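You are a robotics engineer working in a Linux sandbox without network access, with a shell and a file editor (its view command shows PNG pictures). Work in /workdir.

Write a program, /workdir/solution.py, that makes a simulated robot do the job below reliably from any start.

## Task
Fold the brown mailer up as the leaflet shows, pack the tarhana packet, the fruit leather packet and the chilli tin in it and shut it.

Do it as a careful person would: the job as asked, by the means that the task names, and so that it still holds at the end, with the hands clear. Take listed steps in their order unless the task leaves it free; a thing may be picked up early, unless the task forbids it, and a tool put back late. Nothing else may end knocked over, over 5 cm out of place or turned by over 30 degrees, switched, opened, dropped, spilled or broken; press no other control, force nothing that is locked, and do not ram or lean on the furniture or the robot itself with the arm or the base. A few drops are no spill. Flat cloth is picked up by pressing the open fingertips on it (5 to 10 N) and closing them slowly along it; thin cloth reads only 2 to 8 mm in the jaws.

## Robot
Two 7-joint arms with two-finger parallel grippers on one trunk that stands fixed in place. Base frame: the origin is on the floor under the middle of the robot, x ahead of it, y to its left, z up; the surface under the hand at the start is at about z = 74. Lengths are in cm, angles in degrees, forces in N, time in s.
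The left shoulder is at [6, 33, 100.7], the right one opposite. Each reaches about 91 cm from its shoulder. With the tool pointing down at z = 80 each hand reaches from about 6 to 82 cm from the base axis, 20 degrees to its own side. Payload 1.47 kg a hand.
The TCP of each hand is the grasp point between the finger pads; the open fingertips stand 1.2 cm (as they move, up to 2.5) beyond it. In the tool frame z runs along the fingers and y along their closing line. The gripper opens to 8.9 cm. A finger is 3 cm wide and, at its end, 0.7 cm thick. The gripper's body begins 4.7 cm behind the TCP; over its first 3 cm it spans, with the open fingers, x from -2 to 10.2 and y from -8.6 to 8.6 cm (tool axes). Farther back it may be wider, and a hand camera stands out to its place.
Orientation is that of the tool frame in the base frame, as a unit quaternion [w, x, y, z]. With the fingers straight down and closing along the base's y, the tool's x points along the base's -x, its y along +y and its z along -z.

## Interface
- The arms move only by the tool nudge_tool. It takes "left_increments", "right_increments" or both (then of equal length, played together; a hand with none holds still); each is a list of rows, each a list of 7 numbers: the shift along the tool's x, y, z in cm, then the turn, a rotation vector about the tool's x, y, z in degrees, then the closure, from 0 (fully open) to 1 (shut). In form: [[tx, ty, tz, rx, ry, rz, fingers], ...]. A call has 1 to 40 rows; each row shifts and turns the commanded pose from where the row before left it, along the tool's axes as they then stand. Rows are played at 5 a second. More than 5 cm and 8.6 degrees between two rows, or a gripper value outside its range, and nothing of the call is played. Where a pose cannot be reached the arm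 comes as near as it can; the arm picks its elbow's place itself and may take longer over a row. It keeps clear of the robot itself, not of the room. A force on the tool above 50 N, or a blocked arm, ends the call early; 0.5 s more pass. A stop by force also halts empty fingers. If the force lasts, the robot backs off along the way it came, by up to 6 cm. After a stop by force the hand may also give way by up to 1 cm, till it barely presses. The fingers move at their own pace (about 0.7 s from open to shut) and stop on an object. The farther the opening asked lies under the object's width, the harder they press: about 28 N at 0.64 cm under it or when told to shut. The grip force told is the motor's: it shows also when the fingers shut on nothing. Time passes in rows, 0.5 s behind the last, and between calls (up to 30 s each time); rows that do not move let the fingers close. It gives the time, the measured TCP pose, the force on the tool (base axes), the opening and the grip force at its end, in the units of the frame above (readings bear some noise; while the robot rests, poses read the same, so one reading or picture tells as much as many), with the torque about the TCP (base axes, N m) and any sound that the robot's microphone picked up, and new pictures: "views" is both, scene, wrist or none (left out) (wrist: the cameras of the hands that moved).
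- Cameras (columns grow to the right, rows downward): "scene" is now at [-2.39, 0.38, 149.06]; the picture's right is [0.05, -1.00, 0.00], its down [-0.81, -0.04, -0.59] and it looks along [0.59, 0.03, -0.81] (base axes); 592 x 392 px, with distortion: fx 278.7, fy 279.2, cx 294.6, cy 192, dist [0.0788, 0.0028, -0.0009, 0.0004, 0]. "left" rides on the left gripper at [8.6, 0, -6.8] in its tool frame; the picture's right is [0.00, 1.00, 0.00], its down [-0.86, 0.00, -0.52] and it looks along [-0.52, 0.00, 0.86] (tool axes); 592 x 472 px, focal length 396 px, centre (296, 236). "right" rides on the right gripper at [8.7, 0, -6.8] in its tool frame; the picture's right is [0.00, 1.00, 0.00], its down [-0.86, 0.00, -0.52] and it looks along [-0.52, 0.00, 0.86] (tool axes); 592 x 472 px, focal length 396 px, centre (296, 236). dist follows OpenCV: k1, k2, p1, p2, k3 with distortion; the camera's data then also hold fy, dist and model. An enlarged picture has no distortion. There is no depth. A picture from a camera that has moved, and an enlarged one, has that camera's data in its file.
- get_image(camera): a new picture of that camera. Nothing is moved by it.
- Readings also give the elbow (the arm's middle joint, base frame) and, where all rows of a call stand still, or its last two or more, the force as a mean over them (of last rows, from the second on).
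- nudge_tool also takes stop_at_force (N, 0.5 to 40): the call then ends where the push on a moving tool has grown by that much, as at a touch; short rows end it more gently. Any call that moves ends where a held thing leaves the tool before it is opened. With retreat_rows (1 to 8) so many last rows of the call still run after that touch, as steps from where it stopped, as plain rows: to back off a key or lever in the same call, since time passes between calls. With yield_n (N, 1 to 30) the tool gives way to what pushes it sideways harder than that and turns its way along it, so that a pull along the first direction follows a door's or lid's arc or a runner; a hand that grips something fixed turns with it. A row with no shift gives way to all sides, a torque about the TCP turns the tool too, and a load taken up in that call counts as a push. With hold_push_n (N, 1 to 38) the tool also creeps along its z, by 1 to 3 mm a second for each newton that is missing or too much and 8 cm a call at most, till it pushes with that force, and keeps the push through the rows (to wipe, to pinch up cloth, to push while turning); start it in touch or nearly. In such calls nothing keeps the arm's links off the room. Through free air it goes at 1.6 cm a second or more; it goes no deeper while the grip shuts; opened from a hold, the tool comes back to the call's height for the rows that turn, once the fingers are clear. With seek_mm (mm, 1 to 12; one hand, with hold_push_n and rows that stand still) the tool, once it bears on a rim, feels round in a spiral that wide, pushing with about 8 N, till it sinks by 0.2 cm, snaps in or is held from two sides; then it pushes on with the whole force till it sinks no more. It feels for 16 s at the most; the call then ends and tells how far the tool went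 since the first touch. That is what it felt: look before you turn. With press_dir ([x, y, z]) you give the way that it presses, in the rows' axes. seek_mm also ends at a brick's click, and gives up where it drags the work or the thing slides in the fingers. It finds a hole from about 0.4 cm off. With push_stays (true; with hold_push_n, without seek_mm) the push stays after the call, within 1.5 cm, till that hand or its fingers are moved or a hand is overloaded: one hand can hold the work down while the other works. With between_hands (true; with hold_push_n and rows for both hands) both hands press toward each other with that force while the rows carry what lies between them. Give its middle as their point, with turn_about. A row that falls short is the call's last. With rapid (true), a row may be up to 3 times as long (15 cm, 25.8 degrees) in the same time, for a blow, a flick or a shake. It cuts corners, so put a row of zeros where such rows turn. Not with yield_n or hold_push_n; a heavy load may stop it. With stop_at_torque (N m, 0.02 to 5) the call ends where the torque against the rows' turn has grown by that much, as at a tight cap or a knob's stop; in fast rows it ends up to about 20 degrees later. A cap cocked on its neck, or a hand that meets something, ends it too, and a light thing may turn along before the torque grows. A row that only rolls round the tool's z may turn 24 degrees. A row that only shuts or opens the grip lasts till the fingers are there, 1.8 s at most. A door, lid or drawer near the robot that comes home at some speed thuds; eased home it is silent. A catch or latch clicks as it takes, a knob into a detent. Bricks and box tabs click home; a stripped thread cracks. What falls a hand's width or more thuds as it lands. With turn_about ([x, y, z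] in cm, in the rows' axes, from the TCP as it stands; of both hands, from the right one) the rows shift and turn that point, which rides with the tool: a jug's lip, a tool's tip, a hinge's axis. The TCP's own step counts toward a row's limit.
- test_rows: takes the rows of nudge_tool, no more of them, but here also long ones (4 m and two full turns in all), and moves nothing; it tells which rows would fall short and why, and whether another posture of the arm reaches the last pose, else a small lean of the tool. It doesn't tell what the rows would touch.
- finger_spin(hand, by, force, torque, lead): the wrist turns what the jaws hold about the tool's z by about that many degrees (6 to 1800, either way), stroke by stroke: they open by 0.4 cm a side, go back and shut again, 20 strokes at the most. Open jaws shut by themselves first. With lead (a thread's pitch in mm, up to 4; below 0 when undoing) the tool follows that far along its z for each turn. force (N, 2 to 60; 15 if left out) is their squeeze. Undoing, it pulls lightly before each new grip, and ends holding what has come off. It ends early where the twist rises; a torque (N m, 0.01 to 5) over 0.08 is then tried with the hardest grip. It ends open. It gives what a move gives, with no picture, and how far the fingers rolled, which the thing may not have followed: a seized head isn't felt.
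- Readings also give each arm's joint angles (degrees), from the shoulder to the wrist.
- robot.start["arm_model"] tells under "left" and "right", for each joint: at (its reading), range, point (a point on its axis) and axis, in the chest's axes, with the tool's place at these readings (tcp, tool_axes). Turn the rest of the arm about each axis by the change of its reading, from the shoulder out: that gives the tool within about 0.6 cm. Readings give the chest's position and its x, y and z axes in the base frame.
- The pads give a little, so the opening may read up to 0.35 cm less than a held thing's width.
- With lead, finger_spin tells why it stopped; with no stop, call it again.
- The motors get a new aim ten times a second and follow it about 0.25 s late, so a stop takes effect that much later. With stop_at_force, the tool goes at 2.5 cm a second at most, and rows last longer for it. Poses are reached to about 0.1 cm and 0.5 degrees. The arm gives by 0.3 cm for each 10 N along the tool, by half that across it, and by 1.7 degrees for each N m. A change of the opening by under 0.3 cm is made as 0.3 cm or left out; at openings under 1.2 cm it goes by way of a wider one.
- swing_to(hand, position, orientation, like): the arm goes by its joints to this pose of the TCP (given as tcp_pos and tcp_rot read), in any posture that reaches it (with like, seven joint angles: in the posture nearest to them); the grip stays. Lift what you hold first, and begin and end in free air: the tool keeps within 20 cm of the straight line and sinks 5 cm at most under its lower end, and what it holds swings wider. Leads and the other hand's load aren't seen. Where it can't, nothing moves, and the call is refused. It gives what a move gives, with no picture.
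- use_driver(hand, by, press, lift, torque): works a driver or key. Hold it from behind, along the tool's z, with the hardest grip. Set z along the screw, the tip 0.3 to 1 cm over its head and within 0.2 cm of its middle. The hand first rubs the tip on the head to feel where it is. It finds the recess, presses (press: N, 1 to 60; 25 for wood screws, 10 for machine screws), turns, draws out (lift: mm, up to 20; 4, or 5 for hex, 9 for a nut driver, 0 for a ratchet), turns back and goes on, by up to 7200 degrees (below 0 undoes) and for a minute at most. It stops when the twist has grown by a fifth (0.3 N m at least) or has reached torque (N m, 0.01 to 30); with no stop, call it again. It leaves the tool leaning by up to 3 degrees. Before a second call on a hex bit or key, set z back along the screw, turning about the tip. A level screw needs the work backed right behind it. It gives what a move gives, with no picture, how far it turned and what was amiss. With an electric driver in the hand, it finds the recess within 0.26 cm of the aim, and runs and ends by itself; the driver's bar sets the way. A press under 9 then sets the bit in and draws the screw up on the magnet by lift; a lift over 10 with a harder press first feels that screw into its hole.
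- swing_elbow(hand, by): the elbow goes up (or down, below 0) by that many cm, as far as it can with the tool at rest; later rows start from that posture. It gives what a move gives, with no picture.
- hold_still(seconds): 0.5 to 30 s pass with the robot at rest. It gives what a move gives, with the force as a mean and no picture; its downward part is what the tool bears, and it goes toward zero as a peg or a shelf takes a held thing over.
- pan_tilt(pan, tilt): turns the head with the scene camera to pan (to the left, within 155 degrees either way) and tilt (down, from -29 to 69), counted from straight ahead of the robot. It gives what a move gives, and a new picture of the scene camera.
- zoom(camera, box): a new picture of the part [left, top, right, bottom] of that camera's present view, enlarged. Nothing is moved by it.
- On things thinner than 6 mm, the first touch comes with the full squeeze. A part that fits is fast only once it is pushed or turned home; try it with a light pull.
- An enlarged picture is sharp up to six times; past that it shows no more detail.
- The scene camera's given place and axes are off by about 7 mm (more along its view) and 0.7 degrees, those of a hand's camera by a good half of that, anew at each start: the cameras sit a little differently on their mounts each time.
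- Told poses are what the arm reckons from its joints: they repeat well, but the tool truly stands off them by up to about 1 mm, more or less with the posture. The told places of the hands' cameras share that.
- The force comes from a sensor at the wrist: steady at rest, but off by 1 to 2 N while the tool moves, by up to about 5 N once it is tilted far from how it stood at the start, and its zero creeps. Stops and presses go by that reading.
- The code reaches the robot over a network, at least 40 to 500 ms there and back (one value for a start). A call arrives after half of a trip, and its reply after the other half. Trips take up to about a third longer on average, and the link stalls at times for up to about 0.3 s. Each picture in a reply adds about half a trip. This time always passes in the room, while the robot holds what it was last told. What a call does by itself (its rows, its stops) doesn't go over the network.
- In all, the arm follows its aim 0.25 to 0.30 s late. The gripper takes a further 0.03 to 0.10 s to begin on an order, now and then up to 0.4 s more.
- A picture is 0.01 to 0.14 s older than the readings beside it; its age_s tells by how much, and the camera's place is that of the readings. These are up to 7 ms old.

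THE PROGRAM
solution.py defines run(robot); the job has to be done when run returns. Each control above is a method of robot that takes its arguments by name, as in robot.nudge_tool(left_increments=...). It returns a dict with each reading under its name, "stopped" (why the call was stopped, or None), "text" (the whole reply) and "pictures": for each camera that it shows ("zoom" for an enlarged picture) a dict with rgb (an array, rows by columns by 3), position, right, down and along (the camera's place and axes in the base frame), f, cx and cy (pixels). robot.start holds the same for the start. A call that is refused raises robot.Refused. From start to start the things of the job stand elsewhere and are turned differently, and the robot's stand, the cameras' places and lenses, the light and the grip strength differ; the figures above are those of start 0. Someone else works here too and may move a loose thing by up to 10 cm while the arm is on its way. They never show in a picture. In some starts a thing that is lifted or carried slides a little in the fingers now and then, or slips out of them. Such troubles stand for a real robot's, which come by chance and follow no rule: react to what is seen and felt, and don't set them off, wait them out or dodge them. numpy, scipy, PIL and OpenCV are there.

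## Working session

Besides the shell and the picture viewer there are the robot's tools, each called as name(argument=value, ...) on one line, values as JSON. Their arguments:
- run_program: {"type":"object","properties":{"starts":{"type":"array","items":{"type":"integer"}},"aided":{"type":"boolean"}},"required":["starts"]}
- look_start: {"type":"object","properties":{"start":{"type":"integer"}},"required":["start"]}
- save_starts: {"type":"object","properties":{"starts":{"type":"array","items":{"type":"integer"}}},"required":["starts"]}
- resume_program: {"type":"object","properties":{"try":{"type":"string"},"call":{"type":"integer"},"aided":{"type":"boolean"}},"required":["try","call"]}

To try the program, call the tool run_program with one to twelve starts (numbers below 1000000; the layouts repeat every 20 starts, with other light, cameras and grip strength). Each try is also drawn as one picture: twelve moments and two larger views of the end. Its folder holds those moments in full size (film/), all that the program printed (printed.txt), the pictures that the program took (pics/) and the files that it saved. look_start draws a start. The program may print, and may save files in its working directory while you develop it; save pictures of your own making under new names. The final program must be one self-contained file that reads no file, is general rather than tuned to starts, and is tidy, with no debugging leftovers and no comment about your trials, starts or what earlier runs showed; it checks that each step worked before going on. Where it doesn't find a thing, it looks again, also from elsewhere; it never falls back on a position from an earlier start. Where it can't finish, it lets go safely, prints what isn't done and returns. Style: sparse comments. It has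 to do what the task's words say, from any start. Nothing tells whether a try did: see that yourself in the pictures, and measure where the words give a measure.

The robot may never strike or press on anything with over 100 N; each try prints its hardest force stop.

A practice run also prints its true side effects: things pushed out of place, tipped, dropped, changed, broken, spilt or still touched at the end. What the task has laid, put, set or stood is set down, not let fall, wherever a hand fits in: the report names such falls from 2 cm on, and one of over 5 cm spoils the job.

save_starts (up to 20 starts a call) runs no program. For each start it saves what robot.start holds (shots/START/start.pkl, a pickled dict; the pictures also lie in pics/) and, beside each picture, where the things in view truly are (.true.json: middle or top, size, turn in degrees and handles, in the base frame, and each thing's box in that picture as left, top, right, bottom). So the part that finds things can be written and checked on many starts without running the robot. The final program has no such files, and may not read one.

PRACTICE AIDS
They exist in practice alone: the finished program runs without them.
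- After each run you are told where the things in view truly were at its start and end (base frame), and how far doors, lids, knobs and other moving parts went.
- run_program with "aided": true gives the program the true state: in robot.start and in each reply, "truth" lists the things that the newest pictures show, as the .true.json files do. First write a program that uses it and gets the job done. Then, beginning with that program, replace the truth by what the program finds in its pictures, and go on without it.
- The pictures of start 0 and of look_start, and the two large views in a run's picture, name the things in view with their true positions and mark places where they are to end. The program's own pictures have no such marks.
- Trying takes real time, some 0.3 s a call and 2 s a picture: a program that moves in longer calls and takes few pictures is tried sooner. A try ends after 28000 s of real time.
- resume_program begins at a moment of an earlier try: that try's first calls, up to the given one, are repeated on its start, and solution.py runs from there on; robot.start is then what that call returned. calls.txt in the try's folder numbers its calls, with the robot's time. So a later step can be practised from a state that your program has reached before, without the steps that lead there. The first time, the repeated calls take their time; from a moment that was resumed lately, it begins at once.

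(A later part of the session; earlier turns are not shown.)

```bash
cd /workdir && cat src/a_geo.py src/b_see.py
```

```text
"""Folds the roll-end mailer, packs it and shuts it."""
import re
from functools import partial

import cv2
import numpy as np
from scipy.optimize import least_squares
from scipy.spatial.transform import Rotation

TABLE = 74.0
CARD = 0.3
SIDE = {'left': -1, 'right': 1}
OTHER = {'left': 'right', 'right': 'left'}
X, Y, UP = np.eye(3)


class Stuck(Exception):
    pass


def vec(*values):
    return np.array(values, float)


def unit(v):
    return np.asarray(v, float) / np.linalg.norm(v)


def wrap(angle, period=360):
    return (angle + period / 2) % period - period / 2


def bearing(v):
    return np.degrees(np.arctan2(v[1], v[0]))


def rot(axis, angle):
    return cv2.Rodrigues(unit(axis) * np.radians(angle))[0]


def turn_between(R, S):
    return np.degrees(Rotation.from_matrix(R.T @ S).as_rotvec())


def orient(z, x):
    z = unit(z)
    x = unit(x - z * (x @ z))
    return np.column_stack([x, np.cross(z, x), z])


def lean(angle, way, camera):
    """Fingers down, their tips leading by `angle` along the level direction `way`."""
    a = np.radians(angle)
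    return orient(np.sin(a) * unit(way) - np.cos(a) * UP, camera)


def placed(pose):
    return rot(UP, pose[2]), vec(pose[0], pose[1], TABLE)


# The mailer's own frame: u to its right, v toward the lid, w up; a pose is (x, y, direction of u).
def whole(half):
    return half + [(-u, v) for u, v in half[::-1]]


def blank_panels():
    """name: (parent, middle of the hinge, way out from it, length, half width, outline)"""
    ear = [(9, 6.35), (14.75, 6.35), (14.75, 9.95), (12.3, 11.25), (9, 11.5)]
    panels = {
        'base': (None, (0, 0), (0, 1), 6.15, 9.32, whole([(9.32, -6.15), (9.32, 6.15)])),
        'front': ('base', (0, -6.15), (0, -1), 5.47, 9.0, whole([(0, -10.5), (1.1, -11.62), (9, -11.62), (9, -6.15)])),
        'back': ('base', (0, 6.15), (0, 1), 5.47, 9.0, whole([(9, 6.15), (9, 11.64)])),
        'lid': ('back', (0, 11.64), (0, 1), 11.97, 8.19, whole([(8.19, 11.64), (8.19, 23.61)])),
        'flap': ('lid', (0, 23.61), (0, 1), 4.8, 8.0,
                 whole([(7.7, 23.61), (7.7, 26.45), (7.43, 27.45), (6.7, 28.18), (5.7, 28.45)])),
    }
    sided = {
        'front ear': ('front', (9, -8.95), 5.7, 2.6, [(u, -v) for u, v in ear]),
        'back ear': ('back', (9, 8.95), 5.7, 2.6, ear),
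        'outer': ('base', (9.32, 0), 5.51, 6.1, [(9.32, -6.2), (14.83, -6.2), (14.83, 6.2), (9.32, 6.2)]),
        'top': ('outer', (14.83, 0), .69, 6.0, [(14.83, -6), (15.52, -6), (15.52, 6), (14.83, 6)]),
        'inner': ('top', (15.52, 0), 5.43, 5.85,
                  [(15.52, -6), (20.95, -5.7), (20.95, -4.35), (21.2, -4.3), (21.2, -2), (20.95, -1.95),
                   (20.95, 1.95), (21.2, 2), (21.2, 4.3), (20.95, 4.35), (20.95, 5.7), (15.52, 6)]),
        'wing': ('lid', (8.19, 17.6), 4.6, 5.7,
                 [(8.19, 11.7), (10, 12.7), (11, 14), (12.85, 16.9), (12.85, 21.5), (8.19, 23.1)]),
    }
    for hand, s in SIDE.items():
        for name, (parent, (u, v), length, half, outline) in sided.items():
            parent = hand + ' ' + parent if parent in sided else parent
            panels[hand + ' ' + name] = (parent, (s * u, v), (s, 0), length, half, [(s * a, b) for a, b in outline])
    return panels


PANELS = blank_panels()


def folded(angles):
    """Rotation and shift that take each panel from the flat blank to its folded place."""
    moves = {None: (np.eye(3), np.zeros(3))}
    for name, (parent, at, way, *_) in PANELS.items():
        R, t = moves[parent]
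        if angles.get(name):
            p = vec(*at, CARD / 2)
            S = rot((way[1], -way[0], 0), angles[name])
            R, t = R @ S, R @ (p - S @ p) + t
        moves[name] = R, t
    return moves


def panel(name, angles):
    """Middle of the hinge, way out from it, way along it, normal of the inner face."""
    R, t = folded(angles)[name]
    at, way = PANELS[name][1:3]
    return R @ vec(*at, CARD / 2) + t, R @ vec(*way, 0), R @ vec(abs(way[1]), abs(way[0]), 0), R @ UP


def rim(outline, spacing=.5):
    """Points round a flat outline, with their outward normals."""
    a = np.array(outline, float)
    b = np.roll(a, -1, 0)
    sign = np.sign((a[:, 0] * b[:, 1] - a[:, 1] * b[:, 0]).sum())
    points, normals = [], []
    for p, q in zip(a, b):
        n = int(np.linalg.norm(q - p) / spacing)
        for f in (np.arange(n) + .5) / max(n, 1):
            points.append([*(p + f * (q - p)), 0])
            normals.append(sign * unit([q[1] - p[1], p[0] - q[0], 0]))
    return np.array(points), np.array(normals)


# Colours are log(R/G), log(B/G), counted from the table's, which takes out each camera's cast.
BROWN, TIN_LID = vec(.40, -.42), vec(.24, -.2)


class View:
    """One picture, with the running estimate of how its camera sits on its mount."""

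    def __init__(self, picture, camera, mounts):
        self.data, self.camera, self.mounts = picture, camera, mounts
        rgb = cv2.GaussianBlur(picture['rgb'].astype(np.float32), (0, 0), .8) + 2
        self.size = rgb.shape[:2]
        colour = np.log(rgb[..., [0, 2]] / rgb[..., 1:2])
        lit = (rgb[..., 1] > 35) & (rgb.max(2) < 252)
        blue = (colour[..., 1] - colour[..., 0])[lit]
        near = abs(blue - np.percentile(blue, 97)) < .15
        self.colour = colour - np.median(colour[lit][near], 0)
        self.light = np.log(rgb[..., 1] / np.median(rgb[..., 1][lit][near]))
        self.colour[(self.light > .55) & (self.like((0, 0)) < .2)] = TIN_LID  # glare
        self.table = self.like((0, 0)) < .13
        self.brown = self.like(BROWN) < .13

    def like(self, colour):
        return np.linalg.norm(self.colour - colour, axis=2)

    def frame(self, mount=None):
        mount = self.mounts[self.camera] if mount is None else mount
        R = np.column_stack([self.data[k] for k in ('right', 'down', 'along')])
        return self.data['position'] + R @ mount[:3], R @ cv2.Rodrigues(np.radians(mount[3:]))[0]

    def pixel(self, points, mount=None):
        eye, R = self.frame(mount)
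        d = (points - eye) @ R
        z = np.maximum(d[..., 2], 1)
        x, y, c = d[..., 0] / z, d[..., 1] / z, self.data
        if c.get('dist') is not None:
            k1, k2, p1, p2, k3 = c['dist']
            r = x * x + y * y
            x, y = x * k + 2 * p1 * x * y + p2 * (r + 2 * x * x), y * k + p1 * (r + 2 * y * y) + 2 * p2 * x * y
        return np.stack([c['cx'] + c['f'] * x, c['cy'] + c.get('fy', c['f']) * y], -1)

    def sample(self, image, pixels, outside=0):
        xy = pixels.astype(np.float32)
        return cv2.remap(image.astype(np.float32), xy[..., 0], xy[..., 1], cv2.INTER_LINEAR,
                         borderValue=(outside,) * 3)

    def scale(self, point):
        eye, R = self.frame()
        return self.data['f'] / ((point - eye) @ R[:, 2])

    def cover(self, faces):
        mask = np.zeros(self.size, np.uint8)
        for face in faces:
            cv2.fillPoly(mask, [np.clip(self.pixel(face) * 16, -1e6, 1e6).astype(np.int32)], 1, shift=4)
        return mask

    def plan(self, image, height=0):
        """The image as it lies on the map of the table."""
        return self.sample(image, self.pixel(MAP + UP * height))


CELL = .5
MAP = np.dstack(np.meshgrid(np.arange(10, 125, CELL), np.arange(-90, 90, CELL), [TABLE], indexing='ij'))


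def cell(points):
    index = np.rint((np.asarray(points)[..., :2] - MAP[0, 0, :2]) / CELL).astype(int)
    return np.clip(index[..., 0], 0, MAP.shape[0] - 1), np.clip(index[..., 1], 0, MAP.shape[1] - 1)


class Mailer:
    """Shape of the mailer; its state is the pose, then the angles of the folds named in `free`."""
    contrast, extent = np.linalg.norm(BROWN), 80
    rims = {name: rim(p[5]) for name, p in PANELS.items()}

    def __init__(self, angles=None, free=()):
        self.angles, self.free = dict(angles or {}), list(free)

    def moves(self, state):
        M, c = placed(state)
        moves = folded({**self.angles, **dict(zip(self.free, state[3:]))})
        return {name: (M @ moves[name][0], M @ moves[name][1] + c) for name in PANELS}

    def faces(self, state):
        return [np.array([(u, v, w) for u, v in PANELS[name][5]]) @ R.T + t
                for name, (R, t) in self.moves(state).items() for w in (0, CARD)]

    def edges(self, state, eye):
        """Points that may lie on the silhouette, with their tangents and outward ways."""
        out = []
        for name, (R, t) in self.moves(state).items():
            points, way = self.rims[name][0] @ R.T + t, self.rims[name][1] @ R.T
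            sight = eye - points
            lift = CARD / 2 * (1 - np.sign((sight * way).sum(1)) * np.sign(sight @ R[:, 2]))
            out.append((points + lift[:, None] * R[:, 2], np.cross(way, R[:, 2]), way))
        return [np.vstack(part) for part in zip(*out)]

    def owns(self, colour):
        return np.linalg.norm(colour - BROWN, axis=-1) < .17

    def evidence(self, view):
        return view.brown * 1. - view.table


class Item:
    """A packet or tin standing on the table; `hue` bounds the colour that tells it from the others."""
    contrast, extent = .3, 32

    def __init__(self, name, size, hue, least):
        self.name, (self.length, self.width, self.height), self.hue, self.least = name, size, hue, least
        self.round = self.length == self.width
        a = np.linspace(0, 2 * np.pi, 24, endpoint=False)
        shape = np.c_[np.cos(a), np.sin(a)] if self.round else vec((1, -1), (1, 1), (-1, 1), (-1, -1))
        self.outline = np.c_[shape * size[:2] / 2, np.zeros(len(shape))]
        self.rim = rim(self.outline[:, :2], .3)

    def faces(self, state):
        M, c = placed(state)
        foot = self.outline @ M.T + c
        top = foot + UP * self.height
        return [foot, top] + [np.array([foot[k - 1], foot[k], top[k], top[k - 1]]) for k in range(len(foot))]

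    def edges(self, state, eye):
        M, c = placed(state)
        points, way = self.rim[0] @ M.T + c, self.rim[1] @ M.T
        return points + (((eye - points) * way).sum(1) < 0)[:, None] * UP * self.height, np.cross(way, UP), way

    def owns(self, colour):
        return np.linalg.norm(colour, axis=-1) > .17

    def tint(self, colour):
        return (colour[..., 0] > self.hue[0]) & (colour[..., 1] > self.hue[1]) & (colour[..., 1] < self.hue[2])

    def evidence(self, view):
        others = np.any([item.tint(view.colour) for item in ITEMS if item is not self], 0)
        return np.select([self.tint(view.colour), view.table, others | view.brown], [2., -1., 0.], .6)


class Packed:
    """The top of an item that lies in the mailer, `level` above the table."""
    extent = 16

    def __init__(self, item, level):
        self.item, self.level = item, level

    def faces(self, state):
        return [self.item.faces(state)[1] + self.level * UP]

    def evidence(self, view):
        own = view.like(TIN_LID) < .12 if self.item.round else self.item.tint(view.colour)
        return np.select([own, view.like(BROWN) < .2], [1., -.5], 0.)


LEATHER = Item('fruit leather packet', (9.5, 4., 2.), (.38, -.04, 1), .2)
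TIN = Item('chilli tin', (5.2, 5.2, 3.), (.5, -.36, -.05), .02)
TARHANA = Item('tarhana packet', (9.5, 5.2, 2.8), (.53, -2, -.38), .2)
ITEMS = (LEATHER, TIN, TARHANA)


def find_edges(view, body, state, reach):
    """Where the body's silhouette truly meets the table in this view, within `reach` cm of its model."""
    points, along, out = body.edges(state, view.frame()[0])
    at = view.pixel(points)
    normal = (view.pixel(points + .05 * along) - at)[:, ::-1] * (1, -1)
    normal /= np.linalg.norm(normal, axis=1, keepdims=True) + 1e-9
    normal *= np.sign(((view.pixel(points + .05 * out) - at) * normal).sum(1))[:, None]
    scale = view.scale(points.mean(0))
    band = int(np.clip(.3 * scale, 3, 6))
    beyond = at[:, None] + normal[:, None] * vec(2.5, band + 2)[:, None]
    index = np.flatnonzero(view.sample(view.cover(body.faces(state)), beyond, 1).max(1) < .1)
    if not len(index):
        return index, at[:0], at[:0], scale, 0
    at, normal, n = at[index], normal[index], int(reach * scale) + 2
    steps = np.arange(-n - band, n + band + 1.)
    colour = view.sample(view.colour, at[:, None] + normal[:, None] * steps[:, None], 9)
    apart = np.linalg.norm(colour, axis=2)
    level = np.minimum(apart / body.contrast, 1)

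    def runs(values, start):
        return np.mean([values[:, band + k:band + k + 2 * n + 1] for k in range(start, start + band - 1)], 0)

    valid = (runs(apart, 2) < .14) & (runs(body.owns(colour), -band) > .6)
    fall = (runs(level, 1 - band) - runs(level, 1)) * valid
    best = np.argmax(fall - .15 * abs(steps[band:-band]) / n, 1)
    rows = np.arange(len(index))
    window = level[rows[:, None], best[:, None] + np.arange(2 * band + 1)]
    high, low = window[:, :2].mean(1), window[:, -2:].mean(1)
    share = (window - low[:, None]) / np.maximum(high - low, .1)[:, None]
    offset = best - n - band - .5 + share.sum(1)
    good = fall[rows, best] > .4
    unhidden = (view.sample(view.table | view.brown, beyond[index])[:, 1] > .5) | good
    return index[good], (at + normal * offset[:, None])[good], normal[good], scale, max(unhidden.sum(), .5 * len(index))


def fit(body, state, views, spread, reaches=(1.5, .7, .35), calibrate=False):
    """Fits the state (and the cameras' mounts) to the silhouette; also gives the share of it that was found."""
    start, size, mounts = np.array(state, float), len(state), views[0].mounts
    cameras = sorted({view.camera for view in views}) if calibrate else []
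    x = np.concatenate([start] + [mounts[c] for c in cameras])
    prior = np.r_[start, np.zeros(6 * len(cameras))]
    sigma = np.concatenate([spread] + [np.repeat([.7, .7] if c == 'scene' else [.4, .4], 3) for c in cameras])

    def mount(x, camera):
        return x[size + 6 * cameras.index(camera):][:6] if calibrate else None

    def misses(x):
        return np.concatenate([
            ((view.pixel(body.edges(x[:size], view.frame()[0])[0][index], mount(x, view.camera)) - at)
             * normal).sum(1) / scale for view, (index, at, normal, scale, _) in zip(views, found)])

    for reach in reaches:
        found = [find_edges(view, body, x[:size], reach) for view in views]
        if sum(len(f[0]) for f in found) < 8:
            return start, 0.
        soft = reach / 5

        def residuals(x):
            d = misses(x) / soft
            return np.r_[np.sign(d) * np.sqrt(np.log1p(d * d)) * .4, (x - prior) / sigma]

        x = x + least_squares(lambda d: residuals(x + d - 1), np.ones(len(x)), diff_step=1e-3, max_nfev=12).x - 1
        for camera in cameras:
            mounts[camera] = mount(x, camera)
    return x[:size], (abs(misses(x)) < .3 + 1 / found[0][3]).sum() / sum(f[4] for f in found)


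def search(view, body, state, turns, within=None):
    """Slides the body's shadow over the map, at each of these turns, to where it matches best."""
    seen = view.plan(body.evidence(view))
    eye, faces, best = view.frame()[0], body.faces(state), None
    centre, half = vec(*state[:2], TABLE), body.extent
    allowed = np.ones(seen.shape, bool) if within is None else within
    for turn in turns:
        mask = np.zeros((2 * half + 1,) * 2, np.uint8)
        for face in faces:
            p = (face - centre) @ rot(UP, turn).T + centre
            p = eye + (p - eye) * ((eye[2] - TABLE) / (eye[2] - p[:, 2:]))
            cv2.fillPoly(mask, [np.rint((p - centre)[:, 1::-1] / CELL + half).astype(np.int32)], 1)
        pattern = 2. * mask - cv2.dilate(mask, np.ones((5, 5)))
        score = cv2.filter2D(seen, -1, pattern.astype(np.float32), borderType=cv2.BORDER_CONSTANT)
        at = np.unravel_index(np.where(allowed, score, -np.inf).argmax(), score.shape)
        if best is None or score[at] > best[0]:
            best = score[at], MAP[at][:2], turn
    return np.r_[best[1], wrap(state[2] + best[2]), state[3:]]


def judge(views, pose, options):
    """Of these sets of fold angles, the one whose silhouette fits best; the first one wins a near tie."""
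    def wrong(angles):
        faces = Mailer(angles).faces(pose)
        return sum(np.where(view.cover(faces), view.table, view.brown).sum() / view.scale(placed(pose)[1]) ** 2
                   for view in views) - 2 * (angles is options[0])

    return min(options, key=wrong)


def find_item(view, item, near, within):
    """Pose of the item in this view, or None."""
    state = vec(*near[:2], 0)
    for _ in range(2):
        state = search(view, item, state, [0] if item.round else range(0, 180, 10), within)
    state, share = fit(item, state, [view], [2, 2, 15], (1.2, .6, .4))
    inside = view.cover(item.faces(state)) > 0
    plain = item.round and view.camera != 'scene' and share > .8
    if share > .4 and view.table[inside].mean() < .25 and (plain or item.tint(view.colour[inside]).mean() > item.least):
        return state
```

```bash
cd /workdir && cat src/c_arms.py src/d_bench.py
```

```text
WIDE = 8.9


def tip_depth(gap):
    """How far the fingertips stand beyond the TCP at this opening."""
    return np.sqrt(5.5 ** 2 - (gap / 2 - .89) ** 2) - 3


def shoulder(hand):
    return vec(6, -33 * SIDE[hand], TABLE)


def wait(rows):
    return [(None, None, None)] * rows


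def grip(gap, rows=4):
    return [(None, None, gap)] + wait(rows)


class Arms:
    """Moves the hands through way points (TCP, tool axes, opening); None keeps a part as it is."""

    def __init__(self, robot):
        self.robot, self.read, self.clicks = robot, dict(robot.start), 0
        self.gap = {hand: min(self.opening(hand), WIDE) for hand in SIDE}
        self.sync()

    def note(self, reply):
        self.read.update(reply)
        self.clicks += str(reply.get('heard')).count('click')
        return reply

    def pose(self, hand):
        w, x, y, z = self.read[hand + '_tcp_rot']
        return vec(*self.read[hand + '_tcp_pos']), Rotation.from_quat([x, y, z, w]).as_matrix()

    def opening(self, hand):
        return self.read[hand + '_opening']

    def force(self, hand):
        return vec(*self.read[hand + '_ft_force'])

    def joints(self, hand):
        return vec(*self.read[hand + '_joint angles'])

    def sync(self):
        self.aim = {hand: self.pose(hand) for hand in SIDE}

    def steps(self, hand, way, step, turn):
        (p, R), gap, out = self.aim[hand], self.gap[hand], []
        for point in way:
            q, S, g = (old if new is None else new for old, new in zip((p, R, gap), point))
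            r = turn_between(R, S)
            n = max(1, int(np.ceil(max(np.linalg.norm(q - p) / step, np.linalg.norm(r) / turn) - 1e-6)))
            out += [(p + (q - p) * f, R @ cv2.Rodrigues(np.radians(r * f))[0], gap + (g - gap) * f)
                    for f in np.arange(1, n + 1) / n]
            p, R, gap = q, S, g
        return out

    def play(self, ways, step=3., turn=8., spare=3, **options):
        """Runs the ways of one or both hands; gives the reason if a force stopped them."""
        paths = {hand: self.steps(hand, way, step, turn) for hand, way in ways.items()}
        count = max(map(len, paths.values()))
        for first in range(0, count, 40):
            rows, last = {}, min(first + 40, count) - 1
            for hand, path in paths.items():
                rows[hand + '_increments'] = []
                for k in range(first, last + 1):
                    (p, R), (q, S, gap) = self.aim[hand], path[min(k, len(path) - 1)]
                    closure = np.clip(1 - gap / WIDE, 0, 1)
                    rows[hand + '_increments'].append([*map(float, (*(R.T @ (q - p)), *turn_between(R, S), closure))])
                    self.aim[hand], self.gap[hand] = (q, S), gap
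            aims = {hand: [(*self.aim[hand], None)] for hand in SIDE}
            stopped = self.note(self.robot.nudge_tool(**rows, **options))['stopped']
            short = [hand for hand in paths if self.lags(hand)]
            if stopped:
                self.sync()
                row = re.search(r'row (\d+)', stopped)
                last = min(last, first + int(row.group(1)) - 1) if row else last
                self.gap.update({hand: path[min(last, len(path) - 1)][2] for hand, path in paths.items()})
                if 'left the tool' not in stopped or not spare:
                    return stopped
            elif short:
                self.aim.update({hand: self.pose(hand) for hand in short})
                if not spare:
                    raise Stuck('the %s hand fell short of its way' % short[0])
            if stopped or short:
                aims.update({hand: path[min(last, len(path) - 1):] for hand, path in paths.items()})
                return self.play(aims, min(step, 1.5) + .01, turn, spare - 1, **options)

    def lags(self, hand):
        """Whether the hand stands farther from its aim than the arm's give explains."""
        (p, R), (q, S) = self.aim[hand], self.pose(hand)
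        return (np.linalg.norm(p - q) > .7 + np.linalg.norm(self.force(hand)) / 18
                or np.linalg.norm(turn_between(R, S)) > 6)

    def move(self, hand, *way, **options):
        stopped = self.play({hand: way}, **options)
        if stopped and 'stop_at_force' not in options:
            raise Stuck('the %s hand stopped: %s' % (hand, stopped))
        return stopped

    def shift(self, hand, by, rows=0, **options):
        return self.move(hand, (self.aim[hand][0] + by, None, None), *wait(rows), **options)

    def rest(self, seconds):
        self.note(self.robot.hold_still(seconds=seconds))

    def chain(self, hand, angles):
        model, R, t = self.robot.start['arm_model'][hand], np.eye(3), vec(*self.robot.start['chest position'])
        points, axes = [], []
        for angle, at, point, axis in zip(angles, model['at'], np.array(model['point']), np.array(model['axis'])):
            points.append(R @ point + t)
            axes.append(R @ axis)
            S = rot(axis, angle - at)
            R, t = R @ S, R @ (point - S @ point) + t
        return R @ model['tcp'] + t, R @ np.array(model['tool_axes']).T, np.array(points), np.array(axes)

    def posture(self, hand, p, R, rolls=(-120, 0, 120)):
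        """Joint angles, with the elbow up and clear of their limits, that reach this pose; else None."""
        low, high = np.array(self.robot.start['arm_model'][hand]['range'], float).T
        high[3] -= 6
        best = None
        for twist in (0, 60, -60):
            for roll in rolls:
                q = vec(30, 10, 0, 115, twist, 60, roll)
                for _ in range(40):
                    t, S, points, axes = self.chain(hand, q)
                    error = np.r_[(p - t) / 20, cv2.Rodrigues(R @ S.T)[0].ravel()]
                    if abs(error).max() < 2e-3:
                        cost = 3 * (q[6] / 175) ** 4 + (q[4] / 120) ** 2 + (q[5] < 0)
                        best = (cost, q) if best is None or cost < best[0] else best
                        break
                    J = np.vstack([np.cross(axes, t - points).T / 20, axes.T])
                    J[:, 2] = 0
                    d = J.T @ np.linalg.solve(J @ J.T + 1e-3 * np.eye(6), error)
                    q = np.clip(q + np.degrees(d) * min(1, .5 / (abs(d).max() + 1e-9)), low + 2, high - 2)
            if best and best[0] < .7:
                break

    def swing(self, hand, p, R, angles=None):
        angles = self.posture(hand, p, R) if angles is None else angles
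        x, y, z, w = map(float, Rotation.from_matrix(R).as_quat())
        like = {} if angles is None else {'like': angles.tolist()}
        reply = self.note(self.robot.swing_to(hand=hand, position=p.tolist(), orientation=[w, x, y, z], **like))
        self.sync()
        if reply['stopped']:
            raise Stuck('the %s hand stopped: %s' % (hand, reply['stopped']))

    def rise(self, hand, height):
        p = self.aim[hand][0]
        if p[2] < TABLE + height - .5:
            self.move(hand, (vec(p[0], p[1], TABLE + height), None, None), step=4.5)

    def ready(self, hand, point, via):
        """Takes up the posture for a way point at `via`, well above the work, and goes there."""
        p, R, gap = point
        here = self.aim[hand][0]
        self.move(hand, (.6 * vec(here[0], here[1], max(here[2], via[2] - 6)) + .4 * via, None, gap),
                  (via, None, gap), step=4.5)
        goal = self.posture(hand, p, R)
        if goal is None:
            raise Stuck('the %s hand cannot reach the work' % hand)
        self.swing(hand, via, R, self.posture(hand, via, R, [goal[6]]))
        self.move(hand, point, step=4.5)

    def travel(self, hand, p, R, gap=None):
        """A straight move that rolls the hand the way round that its last joint allows."""
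        goal = self.posture(hand, p, R)
        if goal is None:
            raise Stuck('the %s hand cannot reach the work' % hand)
        p0, R0 = self.aim[hand]
        wanted = (goal[6] - self.joints(hand)[6]) * SIDE[hand]
        roll = wanted + wrap(bearing(R0.T @ R[:, 0]) - wanted)
        rest = np.radians(turn_between(R0 @ rot(UP, roll), R))
        self.move(hand, *[(p0 + (p - p0) * f, R0 @ rot(UP, roll * f) @ cv2.Rodrigues(rest * f)[0], gap)
                          for f in np.arange(1, 7) / 6], step=4.5, turn=8.4)

    def touch(self, hand, point, force=2.5, above=1., below=.6):
        """Comes down on a way point until something is felt; tells whether it was."""
        p, R, gap = point
        self.move(hand, (p + UP * above, R, gap))
        return bool(self.move(hand, (p - UP * below, R, gap), step=.3, stop_at_force=force))


def finger_points(gap):
    """Points on both fingers, from the middle of their tips, in tool axes."""
    points = []
    for h in np.r_[0, .09, np.arange(.3, 6.5, .1)]:
        x, y = np.interp(h, [0, .09, .3], [1.25, 1.46, 1.55]), np.interp(h, [0, .9, 6.5], [.45, 1.3, 4.4])
        section = [(a, b) for a in np.linspace(-x, x, 9) for b in (0, y)]
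        section += [(a, b) for a in (-x, x) for b in np.linspace(0, y, 5)[1:-1]]
        points += [(a, s * (gap / 2 + b), -h) for a, b in section for s in (-1, 1)]
    return np.array(points)


def bear(name, angles, R, out, along=0., gap=0., key=(0, 0, 0), clear=0., finger=0, length=None):
    """Where the tips' middle goes for the fingers to touch a panel's outer face, with the tool point `key`
    lying `out` from the hinge and `along` it. `finger` (+1, -1) counts only that one."""
    hinge, e, side, normal = panel(name, angles)
    points = finger_points(gap)
    points = (points[points[:, 1] * finger >= 0] - key) @ R.T
    over = (out + points @ e < (length or PANELS[name][3])) & (abs(along + points @ side) < PANELS[name][4])
    depth = (points[over] @ normal).max() + CARD / 2 + clear
    return hinge + out * e + along * side - depth * normal - R @ key


class Bench:
    """What is known of the table, the mailer and the items, and the ways to look again."""

    def __init__(self, robot):
        self.robot, self.arms = robot, Arms(robot)
        self.mounts = {camera: np.zeros(6) for camera in ('scene', 'left', 'right')}
        self.pose, self.angles, self.items = None, dict.fromkeys(PANELS, 0.), {}
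        self.scene = self.edge = self.room = self.load = None
        self.failures = 0

    def at(self, *point):
        M, c = placed(self.pose)
        return c + M @ vec(*point)

    def way(self, *by):
        return rot(UP, self.pose[2]) @ vec(*by)

    def tip(self, point, R, gap=0., key=(0, 0, 0)):
        """Way point for the tips' middle (plus `key`, in tool axes), given in the mailer's frame."""
        S = rot(UP, self.pose[2]) @ R
        return self.at(*point) - S @ (UP * tip_depth(gap) + key), S, gap

    def post(self, hand):
        return vec(np.clip(self.pose[0] - 3, 40, 52), self.pose[1] - 24 * SIDE[hand], TABLE + 26)

    def ready(self, hand, point):
        self.arms.ready(hand, point, self.post(hand))

    def retire(self, *hands):
        for hand in hands:
            here, post = self.arms.aim[hand][0], self.post(hand)
            self.arms.move(hand, (.6 * vec(*here[:2], max(here[2], post[2] - 6)) + .4 * post, None, None),
                           (post, None, None), step=4.5)

    def hold(self, hand, point, depth):
        """Presses the work down. A later swing or force stop of either hand takes the push away."""
        if not self.arms.touch(hand, point):
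            raise Stuck('found nothing to hold down')
        self.arms.shift(hand, -depth * UP, 2)

    def let_go(self):
        """Puts back what is carried, loosens the fingers and draws both hands back the way they point."""
        arms = self.arms
        arms.sync()
        if self.load:
            self.put_back(*self.load)
        for hand in sorted(SIDE, key=lambda hand: -arms.opening(hand)):
            p, R = arms.aim[hand]
            if p[2] < TABLE + 21:
                gap = min(arms.opening(hand) + 2, WIDE) if arms.opening(hand) > .15 else 0
                arms.move(hand, (p - .3 * R[:, 2], R, gap), *wait(3))
                arms.move(hand, (p - 8 * R[:, 2] + UP, R, gap), step=.5, stop_at_force=15)
            arms.rise(hand, 24)
        if self.pose is not None:
            self.retire(*SIDE)

    def stand_aside(self):
        for hand, s in SIDE.items():
            self.arms.rise(hand, 26)
            self.arms.swing(hand, vec(28, -52 * s, TABLE + 28), lean(0, X, X))

    def view(self, camera):
        view = View(self.robot.get_image(camera=camera)['pictures'][camera], camera, self.mounts)
        if camera == 'scene':
            self.scene = view
        return view

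    def close_up(self, points):
        pixels = self.scene.pixel(points)
        middle, (height, width) = (pixels.min(0) + pixels.max(0)) / 2, self.scene.size
        half = vec(width, height) / 2 * np.clip(((np.ptp(pixels, axis=0) + 16) / (width, height)).max(), .17, 1)
        middle = np.clip(middle, half, vec(width, height) - half)
        box = [int(c) for c in (*(middle - half), *(middle + half))]
        return View(self.robot.zoom(camera='scene', box=box)['pictures']['zoom'], 'scene', self.mounts)

    def glances(self):
        """Views of the whole table: first as the head stands, then with it turned, then from the hands."""
        yield self.view('scene')
        self.stand_aside()
        for pan in (0, 25, -25, 0):
            self.robot.pan_tilt(pan=pan, tilt=52)
            yield self.view('scene')
        for hand, s in SIDE.items():
            for y in (45, 20):
                self.arms.swing(hand, vec(45, -y * s, TABLE + 32), lean(10, X, -X + .5 * s * Y))
                yield self.view(hand)
            self.stand_aside()

    def side_view(self, hand):
        s = SIDE[hand]
        self.ready(hand, self.tip((20 * s, 2, 22), lean(20, -s * X, Y), WIDE))
        self.arms.rest(.5)
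        return self.view(hand)

    def locate(self, *options, free=(), side=None):
        """Finds the mailer, tells which of the options (sets of fold angles) it shows and measures the free ones."""
        options = [{**self.angles, **option} for option in options or [{}]]
        beside = [self.side_view(side)] if side else []
        pose, angles, glances = self.pose, options[0], self.glances()
        while True:
            if pose is not None:
                view = self.close_up(np.vstack([face for option in options for face in Mailer(option).faces(pose)]))
                angles = judge([view] + beside, pose, options)
                state, share = fit(Mailer(angles, free), [*pose, *(angles[name] for name in free)], [view],
                                   [2, 2, 5] + [15] * len(free), (2.5, 1.2, .6, .35))
                if share > .6:
                    break
            view = next(glances, None)
            if view is None:
                raise Stuck('cannot find the mailer')
            pose = search(view, Mailer(angles), vec(55, 0, 0) if pose is None else pose, range(-180, 180, 5))
            pose = search(view, Mailer(angles), pose, range(-4, 5, 2))
        self.pose = state[:3]
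        self.angles = {**judge([view] + beside, self.pose, options), **dict(zip(free, state[3:]))}

    def moved(self):
        """Whether bare table shows where the mailer should be."""
        view = self.view('scene')
        inside = cv2.erode(view.cover(Mailer(self.angles).faces(self.pose)), np.ones((5, 5))) > 0
        return view.table[inside].mean() > .025

    def confirm(self):
        if self.moved():
            raise Stuck('the mailer is no longer where it was')

    def calibrate(self):
        """Fits the flat blank in the head's view and in two of each hand, which tells how the cameras sit."""
        body, middle = Mailer(), self.at(0, 5.5, 0)
        views = [self.close_up(np.vstack(body.faces(self.pose)))]
        for hand, s in SIDE.items():
            for camera, off in ((-X + .3 * s * Y, vec(-12, -5 * s, 0)), (-s * Y, vec(-2, -15 * s, 0))):
                p = middle + off - shoulder(hand)
                p = shoulder(hand) + p * min(1, 62 / np.linalg.norm(p)) + 24 * UP
                self.arms.swing(hand, p, lean(0, X, camera))
                self.arms.rest(.5)
                views.append(self.view(hand))
            self.arms.swing(hand, vec(28, -52 * s, TABLE + 28), lean(0, X, X))
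        pose, share = fit(body, self.pose, views, [5, 5, 10], (4, 2, 1, .5, .3), calibrate=True)
        if share > .5:
            self.pose = pose
        return share > .5

    def on_table(self):
        return (MAP[..., 0] > self.edge) & (MAP[..., 0] < self.edge + 60) & (abs(MAP[..., 1]) < 70)

    def seek(self, item):
        for view in self.glances():
            state = find_item(view, item, (55, 0), self.on_table())
            if state is not None:
                self.items[item] = state
                return
        raise Stuck('cannot find the ' + item.name)

    def survey(self):
        self.stand_aside()
        self.robot.pan_tilt(pan=0, tilt=52)
        for _ in range(3):
            self.locate()
            if self.calibrate():
                break
        else:
            raise Stuck('the cameras do not agree on the blank')
        view = self.view('scene')
        top = view.plan(view.table) > .5
        self.edge = MAP[np.argmax(top[:, abs(MAP[0, :, 1]) < 50].mean(1) > .3), 0, 0] + 1
        for item in ITEMS:
            self.seek(item)
        loose = view.cover(Mailer().faces(self.pose) + [f for item in ITEMS for f in item.faces(self.items[item])])
        free = (top | (view.plan(cv2.dilate(loose, np.ones((7, 7)))) > .5) | (MAP[..., 0] < self.edge + 2))
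        free = cv2.morphologyEx(free.astype(np.uint8), cv2.MORPH_CLOSE, np.ones((7, 7)))
        self.room = cv2.distanceTransform(free, cv2.DIST_L2, 5) * CELL

    # Picking up and setting down

    def grasps(self, item, hand, leans):
        """Tool axes that take the item across its width, the most upright and easiest first."""
        x, y, yaw = self.items[item]
        reach = vec(x, y, TABLE) - shoulder(hand)
        if item.round:
            yaw = bearing(reach)
        options = []
        for turn in (0, 180):
            upright = lean(0, X, rot(UP, yaw + turn) @ X)
            for pitch, tilt in leans:
                R = upright @ rot(Y, pitch) @ rot(X, tilt)
                if R[:, 2] @ reach > -1e-6:
                    options.append((pitch + 2.5 * abs(tilt) + abs(wrap(yaw + turn - bearing(reach))) / 200, R))
        return [R for _, R in sorted(options, key=lambda option: option[0])]

    def pick(self, item, tips, leans=((0, 0),)):
        """Takes the item with the fingertips `tips` above the table, looking again on the way; gives the hand."""
        arms, squeeze = self.arms, item.width - .25
        for _ in range(8):
            state = self.items[item]
            hand = 'left' if state[1] > 0 else 'right'
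            for R in self.grasps(item, hand, leans):
                lowest = tips + 1.3 * abs(R[2, 0]) + squeeze / 2 * abs(R[2, 1])
                p = vec(*state[:2], TABLE + lowest) - R[:, 2] * tip_depth(squeeze)
                hover = p - 9 * R[:, 2]
                if all(arms.posture(hand, q, R) is not None for q in (p + R[:, 2], hover)):
                    break
            else:
                return None
            if np.linalg.norm(arms.aim[hand][0] - hover) > 14 or R[:, 0] @ arms.aim[hand][1][:, 0] < .5:
                arms.rise(hand, 22)
                via = hover + 12 * UP - 8 * unit(hover - shoulder(hand))
                arms.swing(hand, via, R, arms.posture(hand, via, R, [arms.posture(hand, p, R)[6]]))
            arms.move(hand, (hover, R, WIDE), *wait(1), step=4.5)
            near = np.linalg.norm(MAP[..., :2] - state[:2], axis=2) < 18
            seen = find_item(self.view(hand), item, state, near)
            if seen is None:
                self.seek(item)
                continue
            self.items[item] = seen
            turn = 0 if item.round else wrap(seen[2] - state[2], 180)
            if np.linalg.norm(seen[:2] - state[:2]) > 1.5 or abs(turn) > 12:
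                continue
            T = rot(UP, turn)
            p, R = vec(*seen[:2], 0) + T @ (p - vec(*state[:2], 0)), T @ R
            arms.move(hand, (p - 4.5 * R[:, 2], R, item.width + 2.4))
            if not arms.move(hand, (p, R, None), step=.5, stop_at_force=5):
                arms.move(hand, *grip(item.width + .5, 1), *grip(squeeze, 3))
                if self.holds(hand) and abs(arms.opening(hand) - item.width) < .5:
                    self.load = hand, item, p, R
                    return hand
            arms.move(hand, *grip(item.width + 2.4, 3), (hover, None, None))
        raise Stuck('cannot get hold of the ' + item.name)

    def holds(self, hand):
        return self.arms.read[hand + '_gripper_force'] > 2

    def check_load(self):
        hand, item, *_ = self.load
        if not self.holds(hand):
            raise Stuck('the %s slipped out of the fingers' % item.name)

    def set_down(self, p, margin):
        """Lowers the held item until it stands, the TCP near p, and lets go."""
        hand, item, *_ = self.load
        self.arms.move(hand, (p - .4 * UP, None, None), step=.4, stop_at_force=3)
        self.arms.move(hand, *grip(item.width + margin, 3))
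        self.load = None

    def put_back(self, hand, item, p, R):
        if self.holds(hand):
            self.arms.rise(hand, p[2] - TABLE + 7.2)
            self.arms.travel(hand, p + 7.2 * UP, R)
            self.set_down(p, 2.4)
        self.load = None
```

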